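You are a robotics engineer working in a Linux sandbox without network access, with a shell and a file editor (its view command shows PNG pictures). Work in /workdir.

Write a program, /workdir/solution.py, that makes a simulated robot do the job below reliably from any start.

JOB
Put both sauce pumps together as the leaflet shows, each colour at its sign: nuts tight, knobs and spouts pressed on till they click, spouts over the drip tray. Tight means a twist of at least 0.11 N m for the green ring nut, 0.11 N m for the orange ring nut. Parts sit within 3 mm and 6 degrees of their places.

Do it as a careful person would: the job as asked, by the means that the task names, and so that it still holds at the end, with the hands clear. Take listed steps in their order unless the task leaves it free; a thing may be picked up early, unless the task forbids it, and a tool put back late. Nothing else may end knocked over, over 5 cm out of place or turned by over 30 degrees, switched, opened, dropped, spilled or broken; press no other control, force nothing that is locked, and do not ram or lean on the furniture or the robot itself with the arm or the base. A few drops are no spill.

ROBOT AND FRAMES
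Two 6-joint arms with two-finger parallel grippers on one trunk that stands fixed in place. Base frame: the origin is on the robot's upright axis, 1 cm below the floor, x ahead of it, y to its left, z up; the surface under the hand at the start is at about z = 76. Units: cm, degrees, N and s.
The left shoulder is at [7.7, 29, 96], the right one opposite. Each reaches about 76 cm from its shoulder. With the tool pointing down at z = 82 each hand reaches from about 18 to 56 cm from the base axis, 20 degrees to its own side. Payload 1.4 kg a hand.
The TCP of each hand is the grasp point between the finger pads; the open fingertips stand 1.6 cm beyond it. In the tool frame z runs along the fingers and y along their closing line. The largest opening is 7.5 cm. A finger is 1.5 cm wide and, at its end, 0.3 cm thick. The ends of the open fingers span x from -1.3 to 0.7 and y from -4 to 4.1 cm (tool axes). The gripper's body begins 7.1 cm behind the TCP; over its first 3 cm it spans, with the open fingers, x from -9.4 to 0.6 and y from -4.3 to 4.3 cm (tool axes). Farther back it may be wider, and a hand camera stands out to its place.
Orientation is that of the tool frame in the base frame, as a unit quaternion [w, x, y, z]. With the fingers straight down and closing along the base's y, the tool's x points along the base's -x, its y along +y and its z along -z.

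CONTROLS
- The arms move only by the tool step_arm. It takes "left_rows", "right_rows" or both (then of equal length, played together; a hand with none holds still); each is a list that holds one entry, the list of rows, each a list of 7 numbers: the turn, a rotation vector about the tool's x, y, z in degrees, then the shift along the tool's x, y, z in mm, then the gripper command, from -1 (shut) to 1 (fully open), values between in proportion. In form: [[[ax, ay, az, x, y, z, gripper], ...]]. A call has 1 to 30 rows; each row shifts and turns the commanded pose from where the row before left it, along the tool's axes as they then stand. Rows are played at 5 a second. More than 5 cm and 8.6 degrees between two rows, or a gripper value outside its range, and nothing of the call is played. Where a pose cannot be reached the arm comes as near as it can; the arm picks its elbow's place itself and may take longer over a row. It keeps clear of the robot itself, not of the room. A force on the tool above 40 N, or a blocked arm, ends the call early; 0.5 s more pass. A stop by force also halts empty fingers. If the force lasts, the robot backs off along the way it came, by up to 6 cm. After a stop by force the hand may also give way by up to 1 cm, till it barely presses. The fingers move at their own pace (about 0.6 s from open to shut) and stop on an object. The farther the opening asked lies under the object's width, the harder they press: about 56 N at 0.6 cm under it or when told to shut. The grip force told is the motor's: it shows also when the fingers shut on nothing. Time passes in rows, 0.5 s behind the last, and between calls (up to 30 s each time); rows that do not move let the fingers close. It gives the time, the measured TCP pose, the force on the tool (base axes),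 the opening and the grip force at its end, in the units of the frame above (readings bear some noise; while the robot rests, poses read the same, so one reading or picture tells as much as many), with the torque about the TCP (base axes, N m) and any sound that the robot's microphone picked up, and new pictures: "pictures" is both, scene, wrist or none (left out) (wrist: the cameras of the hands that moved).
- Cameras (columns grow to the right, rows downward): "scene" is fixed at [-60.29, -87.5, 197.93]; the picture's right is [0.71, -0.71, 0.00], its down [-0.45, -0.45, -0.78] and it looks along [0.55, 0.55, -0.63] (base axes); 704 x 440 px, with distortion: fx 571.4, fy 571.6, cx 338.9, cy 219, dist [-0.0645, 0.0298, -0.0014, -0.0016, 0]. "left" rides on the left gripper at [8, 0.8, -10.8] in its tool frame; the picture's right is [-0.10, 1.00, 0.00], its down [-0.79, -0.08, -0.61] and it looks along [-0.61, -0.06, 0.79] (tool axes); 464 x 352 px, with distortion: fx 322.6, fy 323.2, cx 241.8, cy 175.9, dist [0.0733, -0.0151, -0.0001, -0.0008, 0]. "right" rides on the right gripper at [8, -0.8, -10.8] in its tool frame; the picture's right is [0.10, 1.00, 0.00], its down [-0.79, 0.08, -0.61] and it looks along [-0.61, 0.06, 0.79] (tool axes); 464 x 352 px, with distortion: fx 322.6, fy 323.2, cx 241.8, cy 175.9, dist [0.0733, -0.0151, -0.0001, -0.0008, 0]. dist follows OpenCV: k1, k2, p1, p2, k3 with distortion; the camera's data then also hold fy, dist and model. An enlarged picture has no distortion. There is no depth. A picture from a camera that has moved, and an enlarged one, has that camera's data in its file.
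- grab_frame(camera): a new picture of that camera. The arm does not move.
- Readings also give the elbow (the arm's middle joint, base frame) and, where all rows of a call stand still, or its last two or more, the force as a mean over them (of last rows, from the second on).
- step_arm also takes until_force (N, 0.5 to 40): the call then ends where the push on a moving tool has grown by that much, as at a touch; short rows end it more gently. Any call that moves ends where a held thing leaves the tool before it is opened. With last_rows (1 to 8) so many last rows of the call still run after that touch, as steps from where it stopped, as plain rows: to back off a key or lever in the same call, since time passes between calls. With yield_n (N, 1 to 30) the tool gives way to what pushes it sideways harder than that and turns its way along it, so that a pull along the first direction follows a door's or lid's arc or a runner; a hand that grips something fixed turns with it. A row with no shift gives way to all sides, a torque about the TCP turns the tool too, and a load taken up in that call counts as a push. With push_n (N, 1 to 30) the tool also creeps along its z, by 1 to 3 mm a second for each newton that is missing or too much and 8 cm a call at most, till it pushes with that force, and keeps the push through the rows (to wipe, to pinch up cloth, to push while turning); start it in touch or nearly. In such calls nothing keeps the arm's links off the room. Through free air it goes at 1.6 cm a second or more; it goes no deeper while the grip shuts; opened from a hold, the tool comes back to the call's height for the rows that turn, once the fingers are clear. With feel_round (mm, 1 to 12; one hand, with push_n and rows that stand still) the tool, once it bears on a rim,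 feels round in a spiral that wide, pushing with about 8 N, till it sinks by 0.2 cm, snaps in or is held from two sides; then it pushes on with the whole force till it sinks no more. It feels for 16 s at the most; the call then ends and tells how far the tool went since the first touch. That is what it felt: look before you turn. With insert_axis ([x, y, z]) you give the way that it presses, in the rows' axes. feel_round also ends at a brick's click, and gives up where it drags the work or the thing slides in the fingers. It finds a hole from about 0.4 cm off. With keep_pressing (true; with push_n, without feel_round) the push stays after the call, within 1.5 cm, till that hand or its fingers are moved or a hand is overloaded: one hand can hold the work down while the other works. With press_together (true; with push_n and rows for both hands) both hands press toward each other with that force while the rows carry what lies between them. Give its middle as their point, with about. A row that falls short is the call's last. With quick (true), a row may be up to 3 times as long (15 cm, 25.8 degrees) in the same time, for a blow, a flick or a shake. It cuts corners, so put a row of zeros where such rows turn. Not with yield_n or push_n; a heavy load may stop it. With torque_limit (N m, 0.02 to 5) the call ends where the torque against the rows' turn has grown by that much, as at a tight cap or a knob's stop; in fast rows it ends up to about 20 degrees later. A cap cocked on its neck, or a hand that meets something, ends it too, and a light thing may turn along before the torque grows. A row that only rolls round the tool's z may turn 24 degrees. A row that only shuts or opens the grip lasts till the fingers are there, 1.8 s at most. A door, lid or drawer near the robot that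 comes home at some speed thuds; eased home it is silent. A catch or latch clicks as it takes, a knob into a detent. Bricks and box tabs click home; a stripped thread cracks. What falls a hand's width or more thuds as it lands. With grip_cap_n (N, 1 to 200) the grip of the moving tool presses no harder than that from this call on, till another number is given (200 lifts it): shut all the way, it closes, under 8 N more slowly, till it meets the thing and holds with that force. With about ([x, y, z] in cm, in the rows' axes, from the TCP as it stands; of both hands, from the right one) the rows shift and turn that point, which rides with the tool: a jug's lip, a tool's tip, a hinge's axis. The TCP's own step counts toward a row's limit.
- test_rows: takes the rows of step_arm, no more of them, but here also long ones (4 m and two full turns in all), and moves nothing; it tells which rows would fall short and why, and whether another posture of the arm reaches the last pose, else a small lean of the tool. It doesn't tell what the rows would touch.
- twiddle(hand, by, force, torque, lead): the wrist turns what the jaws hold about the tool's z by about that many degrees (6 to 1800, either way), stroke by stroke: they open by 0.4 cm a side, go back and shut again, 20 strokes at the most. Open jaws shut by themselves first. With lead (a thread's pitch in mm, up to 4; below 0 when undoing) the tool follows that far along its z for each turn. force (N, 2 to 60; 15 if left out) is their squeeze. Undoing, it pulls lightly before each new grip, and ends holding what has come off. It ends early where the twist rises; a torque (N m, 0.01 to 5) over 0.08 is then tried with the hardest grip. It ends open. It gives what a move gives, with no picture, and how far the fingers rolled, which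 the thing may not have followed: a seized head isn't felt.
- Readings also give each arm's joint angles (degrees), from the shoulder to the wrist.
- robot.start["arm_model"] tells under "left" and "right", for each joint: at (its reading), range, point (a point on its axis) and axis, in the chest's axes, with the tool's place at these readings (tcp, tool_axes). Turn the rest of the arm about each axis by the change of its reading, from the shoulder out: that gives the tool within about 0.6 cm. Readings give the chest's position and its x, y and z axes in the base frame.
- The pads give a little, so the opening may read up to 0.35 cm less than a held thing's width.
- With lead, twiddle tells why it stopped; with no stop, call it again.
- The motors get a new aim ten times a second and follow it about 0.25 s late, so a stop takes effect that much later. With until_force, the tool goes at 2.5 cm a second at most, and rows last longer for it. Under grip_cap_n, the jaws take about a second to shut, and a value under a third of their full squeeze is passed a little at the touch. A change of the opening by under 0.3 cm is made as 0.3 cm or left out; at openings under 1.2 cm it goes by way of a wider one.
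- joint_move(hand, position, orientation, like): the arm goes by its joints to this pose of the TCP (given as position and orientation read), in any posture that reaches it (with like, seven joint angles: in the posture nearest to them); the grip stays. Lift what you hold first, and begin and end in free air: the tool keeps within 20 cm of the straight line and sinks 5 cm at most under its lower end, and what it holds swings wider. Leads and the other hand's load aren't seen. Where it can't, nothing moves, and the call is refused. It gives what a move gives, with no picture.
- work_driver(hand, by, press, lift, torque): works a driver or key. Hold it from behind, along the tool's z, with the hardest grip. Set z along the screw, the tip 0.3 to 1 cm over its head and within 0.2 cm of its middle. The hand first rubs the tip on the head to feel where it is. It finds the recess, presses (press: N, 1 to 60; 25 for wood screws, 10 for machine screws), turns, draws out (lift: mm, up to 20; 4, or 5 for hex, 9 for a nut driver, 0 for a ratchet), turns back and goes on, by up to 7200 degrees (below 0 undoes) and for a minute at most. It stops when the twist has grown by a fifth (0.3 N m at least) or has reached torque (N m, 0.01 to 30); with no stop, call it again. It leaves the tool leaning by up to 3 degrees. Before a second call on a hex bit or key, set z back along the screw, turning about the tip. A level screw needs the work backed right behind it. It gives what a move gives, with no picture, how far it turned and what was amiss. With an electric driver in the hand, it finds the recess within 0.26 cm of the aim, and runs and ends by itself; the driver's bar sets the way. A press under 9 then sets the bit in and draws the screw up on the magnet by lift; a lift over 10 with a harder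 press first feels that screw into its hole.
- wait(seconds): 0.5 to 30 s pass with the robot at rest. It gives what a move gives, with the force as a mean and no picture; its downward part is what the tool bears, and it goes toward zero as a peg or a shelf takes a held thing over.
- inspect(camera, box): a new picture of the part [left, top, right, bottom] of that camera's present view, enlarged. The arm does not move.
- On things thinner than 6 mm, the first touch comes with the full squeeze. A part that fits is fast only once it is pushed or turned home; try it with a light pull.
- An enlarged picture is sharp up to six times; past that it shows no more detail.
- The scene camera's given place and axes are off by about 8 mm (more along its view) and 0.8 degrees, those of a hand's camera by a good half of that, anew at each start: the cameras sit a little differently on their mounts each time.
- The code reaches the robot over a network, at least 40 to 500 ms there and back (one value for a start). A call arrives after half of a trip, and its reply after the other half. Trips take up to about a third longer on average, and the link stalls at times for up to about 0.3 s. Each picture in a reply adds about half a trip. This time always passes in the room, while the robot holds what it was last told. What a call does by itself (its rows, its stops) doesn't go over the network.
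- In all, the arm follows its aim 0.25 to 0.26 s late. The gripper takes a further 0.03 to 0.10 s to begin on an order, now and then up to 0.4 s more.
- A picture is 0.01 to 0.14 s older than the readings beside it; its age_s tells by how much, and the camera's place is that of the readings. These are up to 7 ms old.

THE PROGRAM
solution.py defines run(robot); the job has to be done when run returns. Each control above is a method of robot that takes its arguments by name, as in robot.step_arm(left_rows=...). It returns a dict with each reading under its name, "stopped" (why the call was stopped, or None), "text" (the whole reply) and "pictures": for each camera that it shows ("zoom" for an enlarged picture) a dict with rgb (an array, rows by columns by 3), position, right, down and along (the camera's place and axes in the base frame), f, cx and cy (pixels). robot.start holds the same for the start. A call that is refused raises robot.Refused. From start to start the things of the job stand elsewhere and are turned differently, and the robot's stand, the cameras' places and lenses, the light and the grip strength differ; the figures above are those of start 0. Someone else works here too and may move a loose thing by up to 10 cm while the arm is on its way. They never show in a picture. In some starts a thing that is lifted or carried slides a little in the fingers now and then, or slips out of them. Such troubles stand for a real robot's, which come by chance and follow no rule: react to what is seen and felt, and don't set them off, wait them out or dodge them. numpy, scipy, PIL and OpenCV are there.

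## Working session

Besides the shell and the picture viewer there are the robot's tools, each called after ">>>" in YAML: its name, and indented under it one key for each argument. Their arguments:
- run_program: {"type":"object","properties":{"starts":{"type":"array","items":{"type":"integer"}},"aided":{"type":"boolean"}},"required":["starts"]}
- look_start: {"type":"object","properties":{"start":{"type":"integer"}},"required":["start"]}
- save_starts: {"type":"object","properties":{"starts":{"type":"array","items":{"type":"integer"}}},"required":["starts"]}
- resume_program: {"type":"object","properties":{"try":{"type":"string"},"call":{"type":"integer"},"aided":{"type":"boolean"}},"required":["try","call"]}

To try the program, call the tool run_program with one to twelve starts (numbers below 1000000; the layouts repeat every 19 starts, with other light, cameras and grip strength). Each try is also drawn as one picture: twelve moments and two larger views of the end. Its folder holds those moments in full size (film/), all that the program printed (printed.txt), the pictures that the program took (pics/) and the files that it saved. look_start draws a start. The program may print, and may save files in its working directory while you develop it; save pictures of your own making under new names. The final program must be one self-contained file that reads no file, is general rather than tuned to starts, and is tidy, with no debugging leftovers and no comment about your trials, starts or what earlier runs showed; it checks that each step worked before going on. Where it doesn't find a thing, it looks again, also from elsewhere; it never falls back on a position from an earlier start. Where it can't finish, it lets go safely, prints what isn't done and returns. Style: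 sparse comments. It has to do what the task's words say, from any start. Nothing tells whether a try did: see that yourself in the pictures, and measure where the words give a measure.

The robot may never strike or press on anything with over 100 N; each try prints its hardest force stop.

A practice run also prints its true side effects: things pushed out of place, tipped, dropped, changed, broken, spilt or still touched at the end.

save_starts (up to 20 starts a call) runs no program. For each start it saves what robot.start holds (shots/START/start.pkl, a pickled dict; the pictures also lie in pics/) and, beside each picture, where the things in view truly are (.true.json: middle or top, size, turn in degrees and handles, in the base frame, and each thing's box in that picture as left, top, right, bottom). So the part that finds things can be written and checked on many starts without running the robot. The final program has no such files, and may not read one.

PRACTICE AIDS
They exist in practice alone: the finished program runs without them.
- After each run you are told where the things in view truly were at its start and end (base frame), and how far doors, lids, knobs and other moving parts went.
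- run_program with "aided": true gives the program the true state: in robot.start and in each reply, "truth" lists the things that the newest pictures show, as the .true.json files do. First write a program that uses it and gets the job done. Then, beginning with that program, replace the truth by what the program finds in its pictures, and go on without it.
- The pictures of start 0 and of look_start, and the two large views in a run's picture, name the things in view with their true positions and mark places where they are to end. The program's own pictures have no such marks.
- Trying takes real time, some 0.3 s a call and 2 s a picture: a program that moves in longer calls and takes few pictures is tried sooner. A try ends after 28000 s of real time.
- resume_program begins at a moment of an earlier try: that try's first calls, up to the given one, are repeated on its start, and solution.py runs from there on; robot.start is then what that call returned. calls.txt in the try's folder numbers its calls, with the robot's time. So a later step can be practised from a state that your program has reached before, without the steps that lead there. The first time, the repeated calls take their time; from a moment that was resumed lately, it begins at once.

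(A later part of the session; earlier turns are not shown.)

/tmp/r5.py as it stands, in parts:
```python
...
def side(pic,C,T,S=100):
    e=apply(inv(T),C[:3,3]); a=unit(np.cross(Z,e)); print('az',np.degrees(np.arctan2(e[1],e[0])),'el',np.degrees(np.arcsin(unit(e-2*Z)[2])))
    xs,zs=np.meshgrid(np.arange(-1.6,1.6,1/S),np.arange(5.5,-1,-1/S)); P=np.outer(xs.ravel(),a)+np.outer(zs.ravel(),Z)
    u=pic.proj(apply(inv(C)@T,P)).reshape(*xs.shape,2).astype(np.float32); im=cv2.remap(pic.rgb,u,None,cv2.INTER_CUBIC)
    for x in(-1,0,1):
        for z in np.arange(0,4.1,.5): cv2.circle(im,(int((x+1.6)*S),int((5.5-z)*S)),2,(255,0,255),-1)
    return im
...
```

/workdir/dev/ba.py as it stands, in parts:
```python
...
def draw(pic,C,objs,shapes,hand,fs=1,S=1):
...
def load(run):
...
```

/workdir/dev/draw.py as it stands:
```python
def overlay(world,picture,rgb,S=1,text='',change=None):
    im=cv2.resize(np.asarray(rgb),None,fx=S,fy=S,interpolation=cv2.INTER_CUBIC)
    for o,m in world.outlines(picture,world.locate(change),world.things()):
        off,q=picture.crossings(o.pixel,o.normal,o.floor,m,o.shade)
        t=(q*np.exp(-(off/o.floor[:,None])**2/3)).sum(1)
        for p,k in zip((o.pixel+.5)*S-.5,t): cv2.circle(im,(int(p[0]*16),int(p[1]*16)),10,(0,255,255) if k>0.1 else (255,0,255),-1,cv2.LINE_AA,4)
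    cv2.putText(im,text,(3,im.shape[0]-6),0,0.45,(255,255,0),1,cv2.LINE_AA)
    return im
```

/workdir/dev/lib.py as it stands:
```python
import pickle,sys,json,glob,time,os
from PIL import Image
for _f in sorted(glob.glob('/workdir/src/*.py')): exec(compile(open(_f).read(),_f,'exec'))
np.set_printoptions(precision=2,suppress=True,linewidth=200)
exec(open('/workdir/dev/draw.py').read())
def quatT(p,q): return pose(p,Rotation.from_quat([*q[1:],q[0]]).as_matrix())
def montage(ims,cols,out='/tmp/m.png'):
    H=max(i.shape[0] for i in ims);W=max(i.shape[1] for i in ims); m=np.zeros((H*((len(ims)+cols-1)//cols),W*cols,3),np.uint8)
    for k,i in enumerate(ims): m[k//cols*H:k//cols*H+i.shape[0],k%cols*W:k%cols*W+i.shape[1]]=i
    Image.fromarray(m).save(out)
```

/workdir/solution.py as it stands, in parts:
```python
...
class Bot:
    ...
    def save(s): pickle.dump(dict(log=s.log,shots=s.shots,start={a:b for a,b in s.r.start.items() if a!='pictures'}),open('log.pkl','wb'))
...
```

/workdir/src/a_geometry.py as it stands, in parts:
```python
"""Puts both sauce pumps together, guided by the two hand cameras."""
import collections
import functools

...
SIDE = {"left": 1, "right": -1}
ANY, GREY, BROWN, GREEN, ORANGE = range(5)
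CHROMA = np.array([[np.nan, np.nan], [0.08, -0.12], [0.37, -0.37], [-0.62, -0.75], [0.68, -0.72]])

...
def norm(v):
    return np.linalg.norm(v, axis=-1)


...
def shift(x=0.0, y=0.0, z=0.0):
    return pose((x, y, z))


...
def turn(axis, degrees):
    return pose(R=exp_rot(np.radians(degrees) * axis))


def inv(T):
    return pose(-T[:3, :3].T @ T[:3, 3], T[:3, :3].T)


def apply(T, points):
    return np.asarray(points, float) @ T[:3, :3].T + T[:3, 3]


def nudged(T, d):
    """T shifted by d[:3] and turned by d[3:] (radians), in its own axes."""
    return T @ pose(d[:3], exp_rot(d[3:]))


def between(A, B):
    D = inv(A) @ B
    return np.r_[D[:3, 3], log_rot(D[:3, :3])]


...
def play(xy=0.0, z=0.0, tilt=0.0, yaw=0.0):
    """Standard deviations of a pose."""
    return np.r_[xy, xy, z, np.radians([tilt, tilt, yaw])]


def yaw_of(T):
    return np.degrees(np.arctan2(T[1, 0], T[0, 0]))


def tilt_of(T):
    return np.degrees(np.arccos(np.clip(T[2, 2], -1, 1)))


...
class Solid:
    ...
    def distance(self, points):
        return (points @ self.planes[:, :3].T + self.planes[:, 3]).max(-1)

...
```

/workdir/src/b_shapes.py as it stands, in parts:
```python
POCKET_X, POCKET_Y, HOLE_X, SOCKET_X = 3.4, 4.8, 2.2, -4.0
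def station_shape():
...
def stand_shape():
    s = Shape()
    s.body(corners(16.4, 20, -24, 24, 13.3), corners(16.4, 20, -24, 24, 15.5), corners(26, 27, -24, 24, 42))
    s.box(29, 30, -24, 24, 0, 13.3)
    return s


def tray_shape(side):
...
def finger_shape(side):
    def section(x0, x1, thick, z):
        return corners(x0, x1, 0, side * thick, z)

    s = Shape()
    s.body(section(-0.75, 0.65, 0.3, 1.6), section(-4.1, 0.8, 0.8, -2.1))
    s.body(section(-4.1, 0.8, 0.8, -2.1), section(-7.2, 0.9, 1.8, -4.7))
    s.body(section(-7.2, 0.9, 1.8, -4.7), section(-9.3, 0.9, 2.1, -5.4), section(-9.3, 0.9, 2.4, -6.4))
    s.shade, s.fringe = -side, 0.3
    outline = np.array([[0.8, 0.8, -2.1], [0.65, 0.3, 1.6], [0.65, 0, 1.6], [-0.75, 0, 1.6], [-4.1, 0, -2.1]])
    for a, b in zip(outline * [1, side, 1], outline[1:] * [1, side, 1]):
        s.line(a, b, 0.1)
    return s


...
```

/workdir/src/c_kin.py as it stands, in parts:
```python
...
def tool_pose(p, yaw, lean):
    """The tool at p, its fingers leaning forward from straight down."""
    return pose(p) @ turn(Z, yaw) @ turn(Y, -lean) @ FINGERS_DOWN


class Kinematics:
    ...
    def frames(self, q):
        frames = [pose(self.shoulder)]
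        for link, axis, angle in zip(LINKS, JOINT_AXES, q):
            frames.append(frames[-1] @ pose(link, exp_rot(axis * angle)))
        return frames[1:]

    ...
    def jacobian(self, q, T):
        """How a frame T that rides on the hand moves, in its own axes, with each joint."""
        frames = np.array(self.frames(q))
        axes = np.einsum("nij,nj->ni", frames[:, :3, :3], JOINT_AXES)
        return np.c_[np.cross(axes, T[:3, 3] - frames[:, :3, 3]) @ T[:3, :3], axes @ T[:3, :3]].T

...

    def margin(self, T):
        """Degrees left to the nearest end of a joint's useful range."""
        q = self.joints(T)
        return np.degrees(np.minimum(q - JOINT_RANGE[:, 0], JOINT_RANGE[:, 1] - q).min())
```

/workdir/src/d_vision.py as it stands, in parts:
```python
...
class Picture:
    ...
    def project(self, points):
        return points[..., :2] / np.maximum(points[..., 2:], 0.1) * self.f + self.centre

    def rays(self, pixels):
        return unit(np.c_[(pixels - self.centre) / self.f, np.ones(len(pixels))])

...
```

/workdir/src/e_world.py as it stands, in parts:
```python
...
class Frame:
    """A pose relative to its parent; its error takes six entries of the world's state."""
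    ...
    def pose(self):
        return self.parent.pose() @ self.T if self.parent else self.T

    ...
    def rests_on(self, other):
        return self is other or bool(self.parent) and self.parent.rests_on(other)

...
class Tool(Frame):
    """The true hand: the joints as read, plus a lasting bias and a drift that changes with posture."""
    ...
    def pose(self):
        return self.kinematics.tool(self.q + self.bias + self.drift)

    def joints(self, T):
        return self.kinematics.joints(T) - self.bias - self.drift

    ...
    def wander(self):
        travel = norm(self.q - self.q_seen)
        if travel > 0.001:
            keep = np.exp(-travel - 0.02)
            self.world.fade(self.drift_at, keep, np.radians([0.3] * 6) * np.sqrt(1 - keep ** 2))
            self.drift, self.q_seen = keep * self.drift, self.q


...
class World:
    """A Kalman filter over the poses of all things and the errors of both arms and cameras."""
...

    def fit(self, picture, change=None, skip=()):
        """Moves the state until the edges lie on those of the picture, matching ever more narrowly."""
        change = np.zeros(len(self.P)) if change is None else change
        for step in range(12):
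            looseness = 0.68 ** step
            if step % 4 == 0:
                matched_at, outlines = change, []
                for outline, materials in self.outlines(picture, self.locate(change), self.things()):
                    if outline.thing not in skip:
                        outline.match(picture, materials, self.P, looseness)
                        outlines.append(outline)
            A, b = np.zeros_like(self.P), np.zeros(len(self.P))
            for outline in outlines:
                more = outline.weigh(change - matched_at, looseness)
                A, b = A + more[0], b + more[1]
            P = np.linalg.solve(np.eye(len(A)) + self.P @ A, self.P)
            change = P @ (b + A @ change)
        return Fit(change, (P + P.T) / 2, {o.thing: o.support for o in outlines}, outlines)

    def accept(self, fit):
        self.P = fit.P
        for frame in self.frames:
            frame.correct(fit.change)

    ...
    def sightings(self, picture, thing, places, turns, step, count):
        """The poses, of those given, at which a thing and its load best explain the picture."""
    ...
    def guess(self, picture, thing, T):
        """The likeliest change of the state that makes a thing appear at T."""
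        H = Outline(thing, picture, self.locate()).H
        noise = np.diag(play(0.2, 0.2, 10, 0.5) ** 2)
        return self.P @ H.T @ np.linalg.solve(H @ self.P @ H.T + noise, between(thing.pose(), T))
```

View /tmp/m.png

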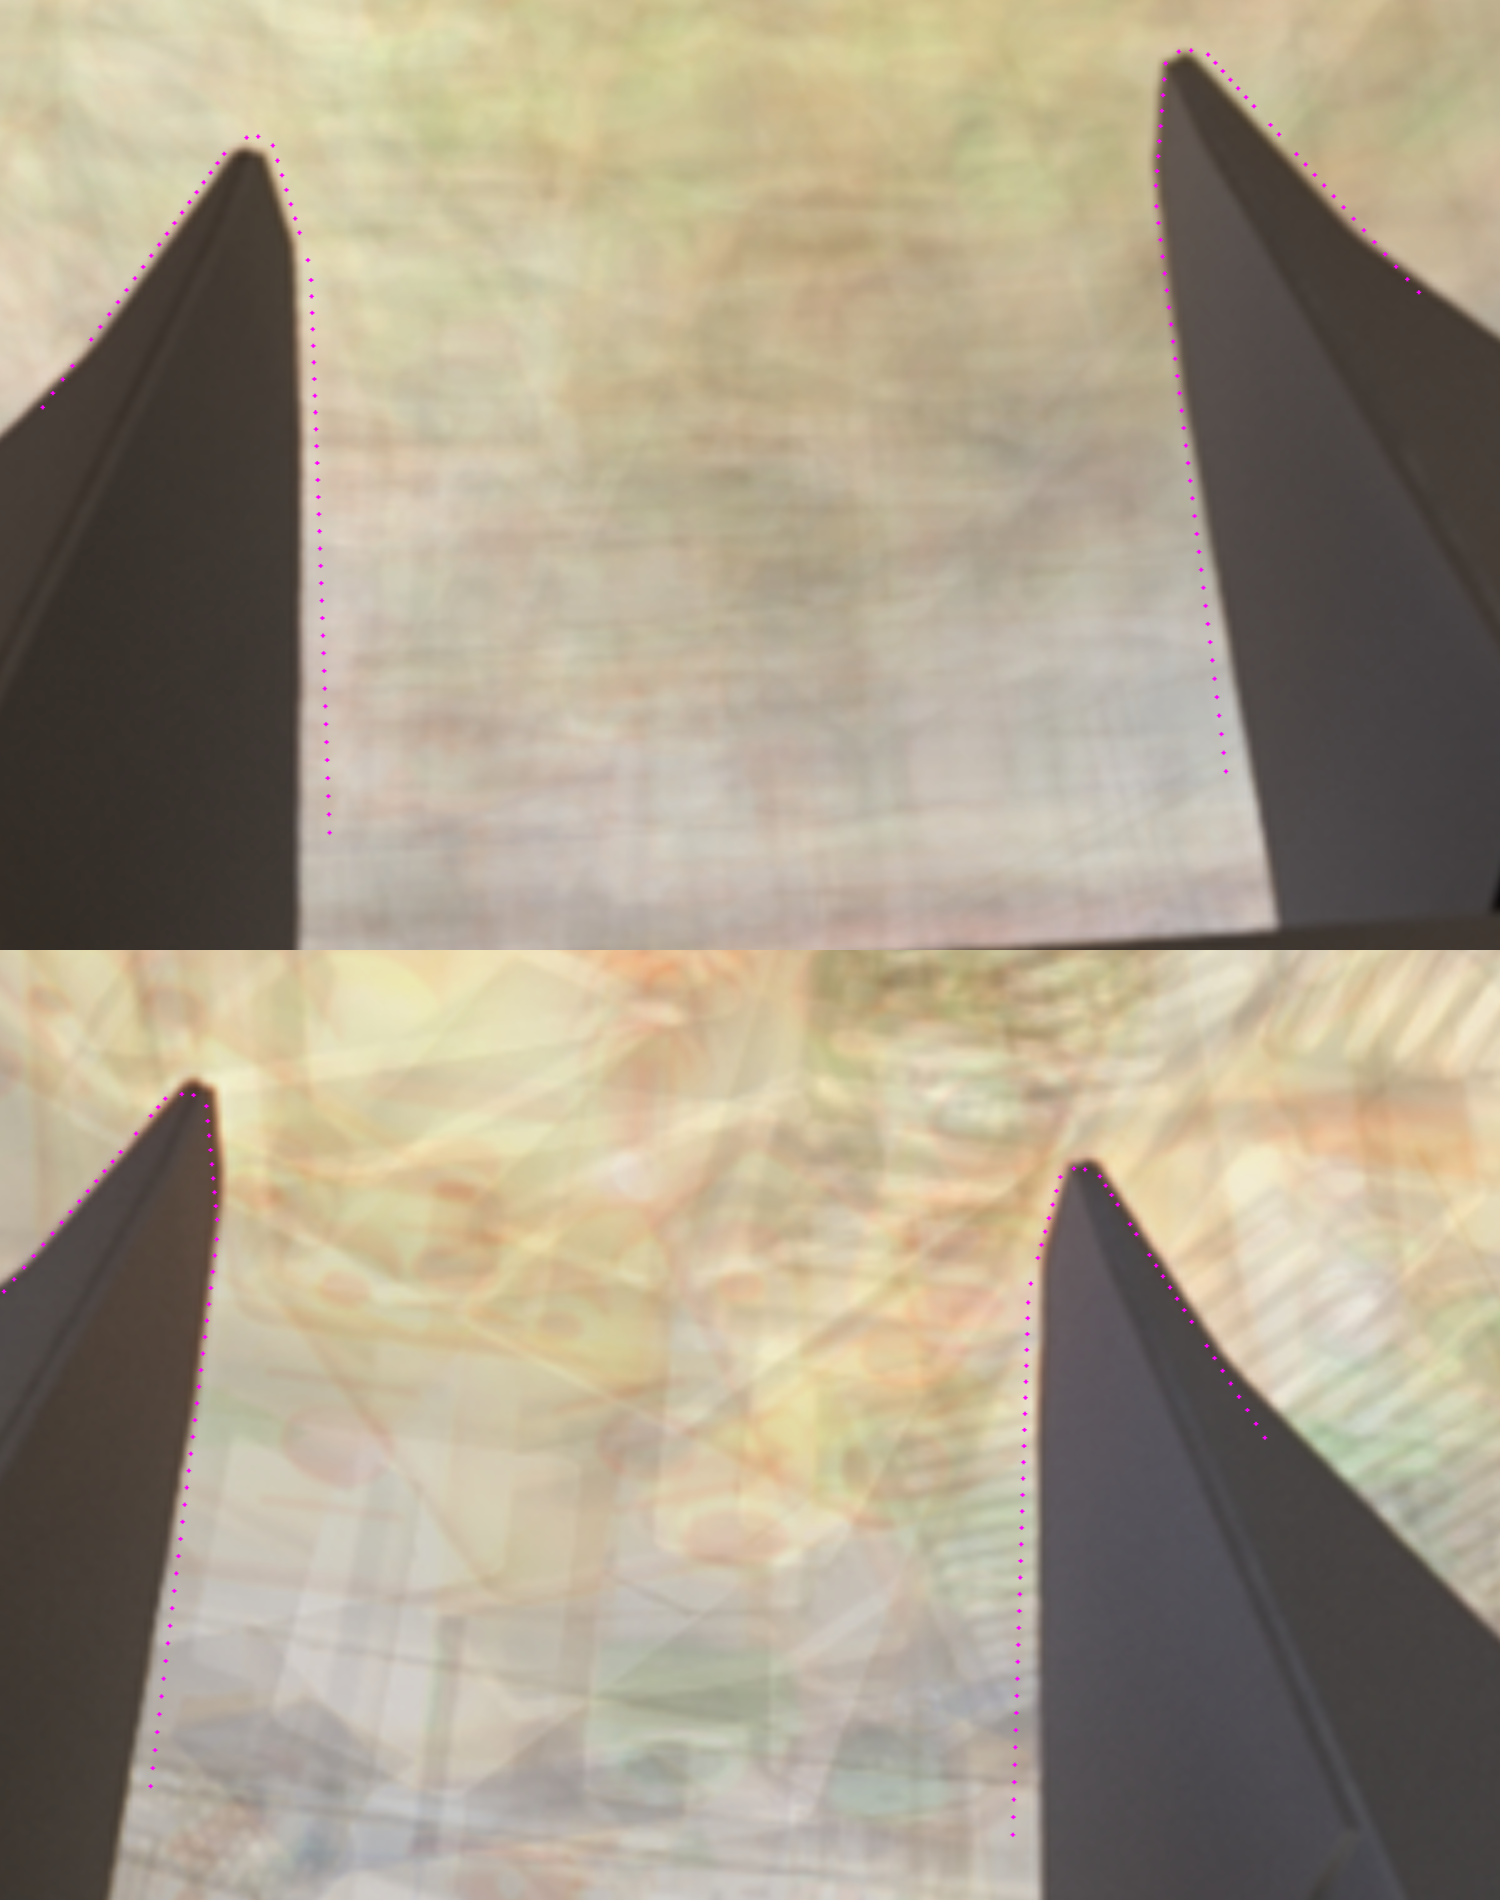

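```bash
cd /workdir && python3 - <<'EOF'
s=open('src/b_shapes.py').read()
s=s.replace("[[0.8, 0.8, -2.1], [0.65, 0.3, 1.6], [0.65, 0, 1.6], [-0.75, 0, 1.6], [-4.1, 0, -2.1]]","[[0.76, 0.64, -1.1], [0.65, 0.26, 1.6], [0.65, 0, 1.6], [-0.75, 0, 1.6], [-2.4, 0.05, -0.2]]")
open('src/b_shapes.py','w').write(s)
s=open('src/a_geometry.py').read()
s=s.replace("[0.08, -0.12], [0.37, -0.37], [-0.62, -0.75], [0.68, -0.72]","[0.08, -0.13], [0.33, -0.38], [-0.55, -0.7], [0.72, -0.7]")
open('src/a_geometry.py','w').write(s)
s=open('src/e_world.py').read()
s=s.replace("def fit(self, picture, change=None, skip=()):","def fit(self, picture, skip=(), change=None):")
open('src/e_world.py','w').write(s)
EOF
cat > src/f_arm.py <<'EOF'


# ---------------------------------------------------------------- moving an arm

FULL_OPENING = 7.5
PAD = shift(z=1.0)
STIFFNESS = np.array([80, 80, 80, 17, 17, 17])
RUN_UP = np.radians([0.5, 0.7, 0.7, 0.7, 0.8, 0.8])


class Trouble(Exception):
    pass


def raised(T, height):
    return shift(z=height) @ T


def line(A, B, step=3.0):
    d = between(A, B)
    n = int(max(norm(d[:3]) / step, np.degrees(norm(d[3:])) / (2 * step))) + 1
    return [nudged(A, d * i / n) for i in range(1, n + 1)]


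class Arm:
    """Drives the true hand along a path, leading each joint by as much as its friction holds it back."""

    def __init__(self, robot, world, hand):
        self.robot, self.world, self.hand, self.side = robot, world, hand, SIDE[hand]
        self.kinematics = Kinematics(robot.start, hand)
        self.command = self.pose_in(robot.start)
        self.tool = Tool(world, hand + " hand", self.kinematics, self.kinematics.joints(self.command))
        lens = robot.start["pictures"][hand]
        axes = Rotation.from_matrix(np.transpose([lens["right"], lens["down"], lens["along"]])).as_matrix()
        mount = inv(self.command) @ pose(lens["position"], axes)
        self.camera = Frame(world, hand + " camera", self.tool, mount, play(0.4, 0.4, 0.6, 0.6))
        self.view = Picture(lens, self.camera)
        self.fingers = {way: Frame(world, hand + " finger", self.tool, shift(), play(0.02, 0.02, 1.5, 1.5), finger_shape(way))
                        for way in (1, -1)}
        self.width, self.opening = 0.0, FULL_OPENING
        self.friction, self.way = np.radians([0.35, 1.1, 1.0, 0.8, 0.6, 0.45]), np.ones(6)
        self.extreme, self.aim = self.tool.q, self.tool.q
        self.read(robot.start)

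    def pose_in(self, reply):
        quaternion = np.roll(reply[self.hand + "_orientation"], -1)
        return pose(reply[self.hand + "_position"], Rotation.from_quat(quaternion).as_matrix())

    def read(self, reply):
        self.reply, self.tool.q = reply, self.kinematics.joints(self.pose_in(reply))
        self.force, self.torque = np.array(reply[self.hand + "_wrist_force"]), np.array(reply[self.hand + "_wrist_torque"])
        width = reply[self.hand + "_gripper_width"]
        for way, finger in self.fingers.items():
            finger.T = shift(y=way * (width - self.width) / 2) @ finger.T
        self.width = width

    def send(self, commands, **options):
        rows = []
        for command in commands:
            for T in line(self.command, command, 4.2):
                d, self.command = between(self.command, T), T
                rows.append(np.r_[np.degrees(d[3:]), 10 * d[:3], 2 * self.opening / FULL_OPENING - 1].tolist())
        for i in range(0, len(rows), 30):
            self.read(self.robot.step_arm(**{self.hand + "_rows": [rows[i:i + 30]]}, **options))
            if self.reply["stopped"]:
                self.command, self.aim = self.pose_in(self.reply), self.tool.q
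                raise Trouble(self.reply["stopped"])

    def run(self, joints, free=True, strain=0.0):
        """In free air, where the joints come to rest also tells where the command truly is."""
        before, commands = self.tool.q, []
        for q, extra in zip(joints, np.broadcast_to(strain, (len(joints), 6))):
            self.way = np.where((self.extreme - q) * self.way > np.radians(0.1), -self.way, self.way)
            self.extreme, self.aim = np.where((q - self.extreme) * self.way > 0, q, self.extreme), q
            commands.append(self.kinematics.tool(q + self.way * self.friction + extra))
        self.send(commands)
        if free:
            error = self.tool.q - self.aim
            sliding = ((self.tool.q - np.vstack([before, joints])) * self.way).max(0) > np.radians(0.25)
            error = (sliding | (error * self.way < 0)) * (error - 0.5 * np.clip(error, -0.002, 0.002))
            self.command = self.kinematics.tool(self.aim + self.way * self.friction + error)

    def follow(self, path, free=True):
        self.run([self.tool.joints(T) for T in path], free)

    def goal(self):
        return self.kinematics.tool(self.aim + self.tool.bias + self.tool.drift)

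    def move(self, T, step=3.0, free=True):
        self.follow(line(self.goal(), T, step), free)

    def gauge_friction(self):
        middle, lags = self.aim, []
        for way in (1, -1):
            swing = way * np.radians([2.5, 3, -3, 3, 3, 3])
            self.run([middle - swing] * 2 + list(np.linspace(middle - swing, middle, 10)), free=False)
            lags.append((self.kinematics.joints(self.command) - self.tool.q) * self.way)
        self.friction = np.clip(np.mean(lags, 0), 0.002, 0.06)
        self.command = self.kinematics.tool(self.tool.q + self.way * self.friction)

    def settle(self, T, tolerance, point=(0, 0, 1)):
        """Comes down to T with every joint already sliding the way it must go on down."""
        q, above = self.tool.joints(T), self.tool.joints(raised(T, 1.2))
        start = above - np.where(self.tool.joints(raised(T, -1)) - q > -1e-4, RUN_UP, -RUN_UP)
        for attempt in range(7):
            self.run([above, start] + list(np.linspace(start, q, 9)))
            error = apply(self.tool.pose(), point) - apply(T, point)
            if norm(error * [1, 1, 0.3]) < tolerance * (1 + 0.15 * attempt):
                return

    def grip(self, opening, force=None):
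        self.opening = min(opening, FULL_OPENING)
        self.send([self.command] * (6 if force else 2), **({"grip_cap_n": force} if force else {}))

    def strain(self, T, point, force, twist=0.0):
        """How far the joints must be led past T to push down at a point and twist about the vertical."""
        J = self.kinematics.jacobian(self.kinematics.joints(T), pose(point))
        return np.array([0, 0, -force / 100, 0, 0, twist]) @ J / STIFFNESS

    def margin(self, T):
        return self.kinematics.margin(self.tool.joints(T))

    def obstacles(self, ignore=()):
        things = [thing for thing in self.world.things() if not thing.rests_on(self.tool) and thing not in ignore]
        return np.vstack([apply(thing.pose(), thing.shape.cloud) for thing in things])

    def room(self, T, cloud, opening=None, load=True):
        """The gap between the hand at T, with what it holds, and anything else."""
        bodies = [(T, self.tool.shape, 0.7)]
        bodies += [(T @ shift(y=way * (opening or self.width) / 2), f.shape, 0) for way, f in self.fingers.items()]
        bodies += [(T @ part.T, part.shape, 0) for part in self.world.things() if load and isinstance(part, Part) and part.parent is self.tool]
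        cloud, gap = cloud[norm(cloud - apply(T, (-2, 0, -6))) < 22], 3.0
        for B, shape, spare in bodies:
            local = apply(inv(B), cloud)
            for solid in shape.solids:
                near = local[norm(local - solid.centre) < solid.radius + 4]
                height = apply(B, solid.points)[:, 2].min() - self.world.table.T[2, 3]
                gap = min(gap, solid.distance(near).min(initial=height) - spare)
        return gap

    def travel(self, T):
        """Goes up, across and down, no higher than is needed to pass everything."""
        here, cloud, routes = self.goal(), self.obstacles(), []
        for level in max(here[2, 3], T[2, 3]) + np.arange(0, 30, 1.5):
            A, B = raised(here, level - here[2, 3]), raised(T, level - T[2, 3])
            worst = min(min(self.room(P, cloud), self.margin(P) + 5) for P in [A] + line(A, B))
            routes.append((worst, A, B))
            if worst > 2:
                break
        worst, A, B = max(routes, key=lambda route: route[0])
        if worst < 0.3:
            raise Trouble(f"no clear way for the {self.hand} hand")
        self.follow(line(here, A, 2) + [A] + line(A, B) + [B])
        if B[2, 3] > T[2, 3] + 0.1:
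            self.move(T, 1.5)

    def viewpoint(self, target, distance, yaw, lean):
        """A free and reachable pose, as near these angles as may be, with the target well in view."""
        cloud, ray = self.obstacles(), self.view.rays(self.view.centre[None] * [1, 0.42])[0]
        offers = itertools.product(range(-60, 61, 10), range(-30, 41, 10), (0, 4, 8, 14))
        for swing, tip, farther in sorted(offers, key=lambda offer: norm(np.multiply(offer, [1, 1, 3]))):
            T = tool_pose(target, yaw + swing, lean + tip) @ pose(-apply(self.camera.T, ray * (distance + farther)))
            if self.margin(T) > 3 and T[0, 3] > 20 and self.room(T, cloud) > 2.5:
                return T
        raise Trouble(f"no place for the {self.hand} hand to look from")

    def heading(self, point):
        x, y = point[:2] - self.kinematics.shoulder[:2]
        return np.degrees(np.arctan2(y, x))

    def picture(self, points=None, border=1.5):
        """A picture from this hand's camera, enlarged round the points if any are given."""
        size = self.view.size
        low, span = np.zeros(2), size
        if points is not None:
            seen = apply(inv(self.camera.pose()), points)
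            pixels = np.clip(self.view.project(seen), 0, size)
            span = np.ptp(pixels, axis=0) + 2 * border * self.view.f / seen[:, 2].mean()
            span = size * np.clip((span / size).max(), 0.2, 1)
            low = np.clip((pixels.min(0) + pixels.max(0) - span) / 2, 0, size - span)
        reply = self.robot.inspect(camera=self.hand, box=np.r_[low, low + span].astype(int).tolist())
        for tool in self.world.frames:
            if isinstance(tool, Tool):
                tool.wander()
        return Picture(reply["pictures"]["zoom"], self.camera)
EOF
python3 - <<'EOF'
s=open('/workdir/src/c_kin.py').read()
s=s.replace('''    def margin(self, T):
        """Degrees left to the nearest end of a joint's useful range."""
        q = self.joints(T)
''','''    def margin(self, q):
        """Degrees left to the nearest end of a joint's useful range."""
''')
open('/workdir/src/c_kin.py','w').write(s)
EOF
cat > src/g_parts.py <<'EOF'


# ---------------------------------------------------------------- the parts

@dataclasses.dataclass
class Kind:
    name: str
    shape: object
    spot: tuple            # its usual place on the left tray
    pad: tuple             # where the finger pads take it
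    width: float
    period: int            # degrees after which it looks the same; 0 if round
    mouth: tuple           # the part, and the point of it, that it meets first
    seat: tuple            # the part, and the point of it, where its foot ends up
    release: float = 0.0   # height above the seat at which it is let go
    accuracy: float = 0.05
    squeeze: float = 30.0


KINDS = [
    Kind("jar", jar_shape, (12, -4.8), (-2.5, 0, 6.6), 5.6, 180, ("pocket", 0, 4.6), ("pocket", 0, 0.85), accuracy=0.08),
    Kind("lid", lid_shape, (12, 5.7), (-0.8, 0, 1.5), 5.8, 360, ("jar", 0, 8.5), ("jar", 0, 7.78)),
    Kind("barrel", barrel_shape, (0, -6.8), (0, 0, 9.4), 3.0, 90, ("lid", HOLE_X, 1.5), ("lid", HOLE_X, -6.4)),
    Kind("ball", ball_shape, (-9, -7.3), (0, 0, 1.15), 1.6, 0, ("barrel", 0, 9.7), ("barrel", 0, 0.6), 9.1, 0.15, 15),
    Kind("spring", spring_shape, (-9, -1.8), (0, 0, 3.3), 2.2, 0, ("barrel", 0, 9.7), ("barrel", 0, 2.2), 5.4, squeeze=15),
    Kind("piston", piston_shape, (0, 0), (0, 0, 6.6), 1.0, 0, ("barrel", 0, 9.7), ("barrel", 0, 6.2)),
    Kind("nut", nut_shape, (-9, 9.7), (0, 0, 1.25), 3.95, 0, ("piston", 0, 8.5), ("barrel", 0, 8.4), accuracy=0.07),
    Kind("collar", collar_shape, (-9, 3.7), (0, 0, 1.25), 2.2, 0, ("piston", 0, 8.5), ("nut", 0, 1.7), accuracy=0.07),
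    Kind("knob", knob_shape, (-3.5, 5.2), (0, 0, 1.3), 3.4, 0, ("piston", 0, 8.5), ("piston", 0, 7.3), squeeze=55),
    Kind("spout", spout_shape, (2.5, 10.4), (0, 0, 4.4), 1.16, 360, ("lid", SOCKET_X, 2.8), ("lid", SOCKET_X, 1.5), squeeze=55),
]


class Part(Frame):
    def __init__(self, pump, kind):
        spot = shift(kind.spot[0], pump.arm.side * kind.spot[1])
        super().__init__(pump.arm.world, f"{pump.name} {kind.name}", pump.tray, spot, play(0.15, 0.02, 0.3, 1.5),
                         kind.shape(pump.colour))
        self.pump, self.kind, self.arm = pump, kind, pump.arm
        self.height = self.shape.cloud[:, 2].max()

    def points(self):
        return apply(self.pose(), self.shape.cloud)

    def base(self):
        return self.pump.parts[self.kind.seat[0]]

    def seat(self):
        return self.base().pose() @ shift(self.kind.seat[1], 0, self.kind.seat[2])

    def mouth(self):
        name, x, z = self.kind.mouth
        return apply(self.pump.parts[name].pose(), (x, 0, z))


class Pump:
    def __init__(self, name, colour, arm, layout, station):
        self.name, self.colour, self.arm = name, colour, arm
        place = shift(-1, 22.5 * arm.side, 0.5)
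        self.tray = Frame(arm.world, name + " tray", layout, place, play(2.5, 0.02, 0.05, 4), tray_shape(arm.side))
        self.tray.lost = True
        self.parts = {kind.name: Part(self, kind) for kind in KINDS}
        self.parts["pocket"] = Frame(arm.world, name + " pocket", station, shift(POCKET_X, POCKET_Y * arm.side), play())
EOF
cat > src/h_scene.py <<'EOF'


# ---------------------------------------------------------------- finding things

def disc(centre, radius, step):
    offsets = np.mgrid[-radius:radius:step, -radius:radius:step].reshape(2, -1).T
    return centre[:2] + offsets[norm(offsets) < radius]


class Scene:
    def __init__(self, robot):
        self.world = World()
        self.arms = [Arm(robot, self.world, hand) for hand in SIDE]
        layout = Frame(self.world, "layout", self.world.table, shift(45), play(10, 0, 0, 7))
        self.station = Frame(self.world, "station", layout, shift(), play(), station_shape())
        self.stand = Frame(self.world, "leaflet stand", layout, shift(), play(), stand_shape())
        self.station.lost = True
        self.pumps = [Pump("green", GREEN, self.arms[0], layout, self.station),
                      Pump("orange", ORANGE, self.arms[1], layout, self.station)]
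        self.parts = [pump.parts[kind.name] for kind in KINDS for pump in self.pumps]

    def other(self, arm):
        return self.arms[arm is self.arms[0]]

    def fit(self, arm, picture, group=None, change=None):
        others = [thing for thing in self.world.things() if not thing.rests_on(arm.tool)]
        skip = [thing for thing in others if group and not thing.rests_on(group)]
        return self.world.fit(picture, skip + list(self.other(arm).fingers.values()), change)

    def look(self, arm, points=None, border=1.5, group=None):
        fit = self.fit(arm, arm.picture(points, border), group)
        self.world.accept(fit)
        return fit.support

    def spot(self, arm, thing, radius):
        """Looks for a tray or the station when the camera's own place is still in doubt."""
        picture, T, was_lost = arm.picture(), thing.pose(), thing.lost
        thing.lost = False
        xy = disc(T[:3, 3], radius, radius / 24)
        turns = [turn(Z, yaw_of(T) + angle) for angle in np.linspace(-0.7, 0.7, 7) * radius]
        guesses = self.world.sightings(picture, thing, np.c_[xy, np.full(len(xy), T[2, 3])], turns, radius / 24, 4)
        fits = [self.fit(arm, picture, thing, self.world.guess(picture, thing, guess)) for guess in guesses]
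        scores = [fit_score(fit, thing) for fit in fits]
        if max(scores) < 0.45:
            thing.lost = was_lost
            return False
        self.world.accept(fits[np.argmax(scores)])
        return True

    def survey(self):
        for pump in self.pumps:
            arm, tray = pump.arm, pump.tray
            for y, lean in ((25, 10), (33, 20), (17, 20), (25, -5)):
                arm.move(tool_pose((27, arm.side * y, 106), 0, lean))
                if self.spot(arm, tray, 20):
                    break
            else:
                raise Trouble(f"the {tray.name} was not found")
            arm.gauge_friction()
            for x, swing, lean in ((0, 0, 0), (-4, 35, 10), (8, 0, 20), (-4, -30, 5)):
                target = apply(tray.pose(), (x, 0, 2))
                arm.travel(arm.viewpoint(target, 32, arm.heading(target) + arm.side * swing, lean))
                self.look(arm, group=tray)
            for swing, lean in ((0, 10), (25, 20), (-25, 0)):
                target = apply(self.station.pose(), (-3, 0, 2))
                arm.travel(arm.viewpoint(target, 32, arm.heading(target) + swing, lean))
                if self.spot(arm, self.station, 8):
                    break
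            else:
                raise Trouble("the station was not found")
            self.stand_by(arm)
            self.look(arm)

    def stand_by(self, arm):
        """Takes a hand out of the other's way, to where it sees the other's pump from the side."""
        target = apply(self.station.pose(), (3, -arm.side * POCKET_Y, 12))
        arm.travel(arm.viewpoint(target, 36, yaw_of(self.station.pose()) - 60 * arm.side, 40))
        if arm.opening < FULL_OPENING:
            arm.grip(FULL_OPENING)


def fit_score(fit, thing):
    group = [o for o in fit.outlines if o.thing.rests_on(thing)]
    return sum(o.support * len(o.pixel) for o in group) / (sum(len(o.pixel) for o in group) + 20)
EOF
sed -i 's/^import collections$/import collections\nimport dataclasses/; s/^import functools$/import functools\nimport itertools/' src/a_geometry.py
cat > dev/hooks.py <<'EOF'


# ================================================================ DEV HOOKS
import pickle,time,os,sys,traceback
from PIL import Image
np.set_printoptions(precision=2,suppress=True,linewidth=200)
class DEV: calls=0; scene=None; n=0; truth=None; t0=time.time(); last=None
class Spy:
    def __init__(s,r): s._r=r; s.start=r.start; s.Refused=r.Refused
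    def __getattr__(s,name):
        f=getattr(s._r,name)
        def g(**k):
            r=f(**k); DEV.calls+=1
            if r.get('truth'): DEV.truth=r['truth']
            if 'time_s' in r: DEV.last=r
            ex=[l for l in r['text'].split('\n') if l and not l.startswith(('left_','right_','chest','time_s'))] if name!='inspect' else []
            ex=[l for l in ex if not ('rows' in l and 'played' in l and len(l)<40)]
            if ex or r.get('stopped'): print(f'   [{DEV.calls}] {name}:',r.get('stopped'),ex)
            return r
        return g
def dev_state(sc):
    w=sc.world; ix={f:i for i,f in enumerate(w.frames)}
    simple=lambda o:{k:(v.copy() if isinstance(v,np.ndarray) else v) for k,v in o.__dict__.items() if isinstance(v,(np.ndarray,float,int,bool,np.floating,np.bool_))}
    return dict(P=w.P.astype(np.float64),frames=[(ix.get(f.parent),simple(f)) for f in w.frames],arms=[simple(a) for a in sc.arms],calls=DEV.calls)
def dev_restore(sc,st):
    w=sc.world; w.P=st['P'].copy()
    for f,(p,d) in zip(w.frames,st['frames']): f.parent=None if p is None else w.frames[p]; f.__dict__.update({k:v for k,v in d.items() if k!='height'})
    for a,d in zip(sc.arms,st['arms']): a.__dict__.update(d)
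    DEV.calls=st['calls']
_pi=Picture.__init__
def _pinit(s,data,camera):
    _pi(s,data,camera); s.data={k:v for k,v in data.items() if k!='rgb'}; s.rgb=np.asarray(data['rgb']); s.call=DEV.calls; s.saved=False
Picture.__init__=_pinit
_fit=World.fit
def _wfit(s,picture,skip=(),change=None):
    if DEV.scene and not picture.saved:
        picture.saved=True; os.makedirs('looks',exist_ok=True); st=dev_state(DEV.scene); st['P']=st['P'].astype(np.float32) if 0 else st['P']
        pickle.dump(dict(state=st,data=picture.data,cam=s.frames.index(picture.camera),skip=[s.frames.index(f) for f in skip],rgb=cv2.imencode('.png',picture.rgb)[1],truth=DEV.truth),open(f'looks/{picture.call:04d}.pkl','wb'))
    DEV.pic=picture
    return _fit(s,picture,skip,change)
World.fit=_wfit
def short(f): return ''.join(x[:1] if i==0 and ' ' in f.name else x[:4] for i,x in enumerate(f.name.split()))
_acc=World.accept
def _wacc(s,fit):
    _acc(s,fit); p=DEV.pic
    if DEV.scene:
        print(f'   look {p.call} {p.camera.name[0]} x{p.f/332:.1f}',' '.join(f'{short(k)}:{v*100:.0f}' for k,v in fit.support.items()))
        Image.fromarray(overlay(s,p,p.rgb,1,f'{p.call} {p.camera.name[0]}')).save(f'looks/{p.call:04d}.jpg',quality=88)
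World.accept=_wacc
def pp(T): return f'{T[:3,3]} yaw {yaw_of(T):.1f} tilt {tilt_of(T):.1f}'
def dev_wrap(cls,name,fmt=None):
    f=getattr(cls,name)
    def g(s,*a,**k):
        r=f(s,*a,**k); print(f'  {name}[{DEV.calls}]',fmt(s,r,*a,**k) if fmt else ''); return r
    setattr(cls,name,g)
dev_wrap(Arm,'gauge_friction',lambda s,r:f'{np.degrees(s.friction)}')
dev_wrap(Arm,'settle',lambda s,r,T,tol,point=(0,0,1):f'err {apply(s.tool.pose(),point)-apply(T,point)} F {s.force}')
dev_wrap(Arm,'travel',lambda s,r,T:f'{s.hand} to {T[:3,3]} err {s.tool.pose()[:3,3]-T[:3,3]} q {np.degrees(s.tool.q).round()}')
EOF
cat > build.py <<'EOF'
import glob,sys
s=''.join(open(f).read() for f in sorted(glob.glob('/workdir/src/*.py')))
if len(sys.argv)>1:
    s+=open('/workdir/dev/hooks.py').read()+open('/workdir/dev/draw.py').read()+'\n'+'\n'.join(sys.argv[2:])+'\n'+open(sys.argv[1]).read()
open('/workdir/solution.py','w').write(s); compile(s,'solution.py','exec'); print(s.count('\n'),'lines')
EOF
cat > dev/x_survey.py <<'EOF'
def run(robot):
    pickle.dump(robot.start,open('start.pkl','wb'))
    try:
        sc=DEV.scene=Scene(Spy(robot))
        sc.survey()
        print('station',pp(sc.station.pose()))
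        for a in sc.arms: print(np.degrees(a.tool.bias))
        tr=robot.start['truth']; st=[t for t in tr if t['name']=='sauce station'][0]; S=pose([*st['centre'][:2],st['foot_top_z'][0]])@turn(Z,st['yaw']+90)
        print('true',pp(S))
        for t in tr:
            if 'ball' in t['name']:
                p=apply(sc.station.pose()@inv(S),t['centre']); arm=sc.arms[int(p[1]<sc.station.pose()[1,3])]
                for dist,lean in((30,10),(20,25)):
                    arm.travel(arm.viewpoint(p,dist,arm.heading(p),lean)); sc.look(arm); sc.look(arm,p[None],3)
                sc.stand_by(arm)
    except Exception: traceback.print_exc(file=sys.stdout)
    print('real',time.time()-DEV.t0); print(' '*3000)
EOF
python3 build.py dev/x_survey.py
cat > dev/fake.py <<'EOF'
# crude offline robot: perfect tracking, start pictures only -> syntax and planning checks
class Fake:
    class Refused(Exception): pass
    def __init__(s,n):
        s.start=pickle.load(open(f'/workdir/shots/{n}/start.pkl','rb')); s.r={k:v for k,v in s.start.items() if k!='pictures'}; s.r['stopped']=None; s.r['text']=''
    def step_arm(s,**k):
        for h in SIDE:
            if h+'_rows' in k:
                T=quatT(s.r[h+'_position'],s.r[h+'_orientation'])
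                assert 0<len(k[h+'_rows'][0])<=30
                for row in k[h+'_rows'][0]:
                    assert norm(np.array(row[:3]))<8.6 and norm(np.array(row[3:6]))<50
                    T=nudged(T,np.r_[np.array(row[3:6])/10,np.radians(row[:3])])
                s.r[h+'_position']=T[:3,3]; s.r[h+'_orientation']=np.roll(Rotation.from_matrix(T[:3,:3]).as_quat(),1); s.r[h+'_gripper_width']=3.75*(row[6]+1)
        return dict(s.r)
    def inspect(s,camera,box): return dict(pictures={'zoom':s.start['pictures'][camera]},text='')
EOF
cat > /tmp/t.py <<'EOF'
exec(open('/workdir/dev/lib.py').read()); exec(open('/workdir/dev/fake.py').read())
sc=Scene(Fake(1)); t0=time.time()
print(sc.spot(sc.arms[0],sc.pumps[0].tray,20),time.time()-t0)
def spot(arm,thing,r): thing.lost=False; return True
sc.spot=spot; sc.look=lambda *a,**k: print(a[0].tool.pose()[:3,3],np.degrees(a[0].tool.q),round(time.time()-t0,1))
sc.survey()
EOF
python3 /tmp/t.py
```

```text
1221 lines
True 1.1086814403533936Traceback (most recent call last):
  File "/tmp/t.py", line 6, in <module>
    sc.survey()
    ~~~~~~~~~^^
  File "/workdir/src/h_scene.py", line 62, in survey
    arm.travel(arm.viewpoint(target, 32, arm.heading(target) + arm.side * swing, lean))
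    ~~~~~~~~~~^^^^^^^^^^^^^^^^^^^^^^^^^^^^^^^^^^^^^^^^^^^^^^^^^^^^^^^^^^^^^^^^^^^^^^^^^
  File "/workdir/src/f_arm.py", line 152, in travel
    raise Trouble(f"no clear way for the {self.hand} hand")
Trouble: no clear way for the left hand
```

```bash
cd /workdir && cat > /tmp/t.py <<'EOF'
exec(open('/workdir/dev/lib.py').read()); exec(open('/workdir/dev/fake.py').read())
sc=Scene(Fake(1)); t0=time.time()
print(sc.spot(sc.arms[0],sc.pumps[0].tray,20),time.time()-t0)
a=sc.arms[0]
print(sc.pumps[0].tray.pose()[:3,3],sc.station.pose()[:3,3])
def spot(arm,thing,r): thing.lost=False; return True
sc.spot=spot; sc.look=lambda *a,**k: print(a[0].tool.pose()[:3,3],np.degrees(a[0].tool.q),round(time.time()-t0,1))
try: sc.survey()
except Trouble:
    print(a.goal(),a.margin(a.goal()),np.degrees(a.tool.q))
    for t in sc.world.things(): print(t.name,a.room(a.goal(),apply(t.pose(),t.shape.cloud)),len(t.shape.cloud))
EOF
python3 /tmp/t.py
```

```text
True 1.0766587257385254
[43.42 26.21 76.35] [44.15  3.48 75.85]
[[ -0.98   0.     0.17  27.  ]
 [  0.     1.    -0.    25.  ]
 [ -0.17  -0.    -0.98 106.  ]
 [  0.     0.     0.     1.  ]] 1.1068355185379528 [-13.15  -8.21   4.1   85.37   0.45 -13.19]
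left hand -1.4772338697932546 3934
left finger -0.884645949768341 497
left finger -0.7798010059376919 561
right hand 3.0 3934
right finger 3.0 497
right finger 3.0 561
leaflet stand 3.0 16106
green tray 3.0 7012
green jar 3.0 1864
green lid 3.0 843
green barrel 3.0 463
green ball 3.0 44
green spring 3.0 155
green piston 3.0 108
green nut 3.0 174
green collar 3.0 88
green knob 3.0 190
green spout 3.0 212
```

```bash
cd /workdir && python3 - <<'EOF'
s=open('src/f_arm.py').read()
a=s.index("        here, cloud, routes ="); b=s.index("    def viewpoint")
s=s[:a]+'''        here, cloud = self.goal(), self.obstacles()
        for gap, level in itertools.product((2.0, 1.0, 0.4), min(here[2, 3], T[2, 3]) + np.arange(0, 36, 1.5)):
            A, B = (raised(P, max(0, level - P[2, 3])) for P in (here, T))
            if all(self.margin(P) > -2 and self.room(P, cloud) > gap for P in [B, A] + line(A, B, 2)):
                break
        else:
            raise Trouble(f"no clear way for the {self.hand} hand")
        self.follow(line(here, A, 2) + [A] + line(A, B) + [B])
        if B[2, 3] > T[2, 3] + 0.1:
            self.move(T, 1.5)

'''+s[b:]
open('src/f_arm.py','w').write(s)
s=open('src/h_scene.py').read()
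s=s.replace('''    def survey(self):
''','''    def survey(self):
        for arm in self.arms:
            arm.move(tool_pose((27, arm.side * 25, 104), 0, 12))
''').replace("((25, 10), (33, 20), (17, 20), (25, -5))","((25, 12), (33, 22), (17, 22), (25, 32))").replace("arm.side * y, 106","arm.side * y, 104")
open('src/h_scene.py','w').write(s)
EOF
python3 /tmp/t.py; python3 build.py dev/x_survey.py
```

```text
True 1.0804293155670166
[43.42 26.21 76.35] [44.15  3.48 75.85]
[39.93 27.02 97.94] [ -5.1   26.32 -15.94  82.43  -0.56   0.65] 1.2
[33.21 23.22 97.03] [-12.19   2.56  14.68  67.57   6.16 -40.4 ] 1.2
[41.54 27.28 95.54] [-4.28 10.36 10.35 51.83 -0.94  0.65] 1.2
[35.32 29.61 97.69] [-3.93  9.33  6.12 72.89 -3.13 32.52] 1.2
[ 38.33  15.34 102.59] [-15.95  -1.63  12.13  51.12 -27.69  37.25] 1.3
[ 40.02 -19.86  97.59] [ 16.52  29.25 -21.35  82.31   0.26  -0.36] 1.3
[ 32.8  -17.39  96.82] [23.49  5.3  10.71 66.13 -6.58 39.59] 1.4
[ 41.92 -21.58  95.44] [13.12 12.39  6.52 51.05  0.29 -0.48] 1.4
[ 35.89 -22.51  97.41] [ 17.03  11.99   1.97  71.76   2.48 -31.69] 1.4
[ 38.28  -7.6  102.75] [ 29.42   2.66   6.76  44.41  18.68 -23.63] 1.4
1220 lines
```

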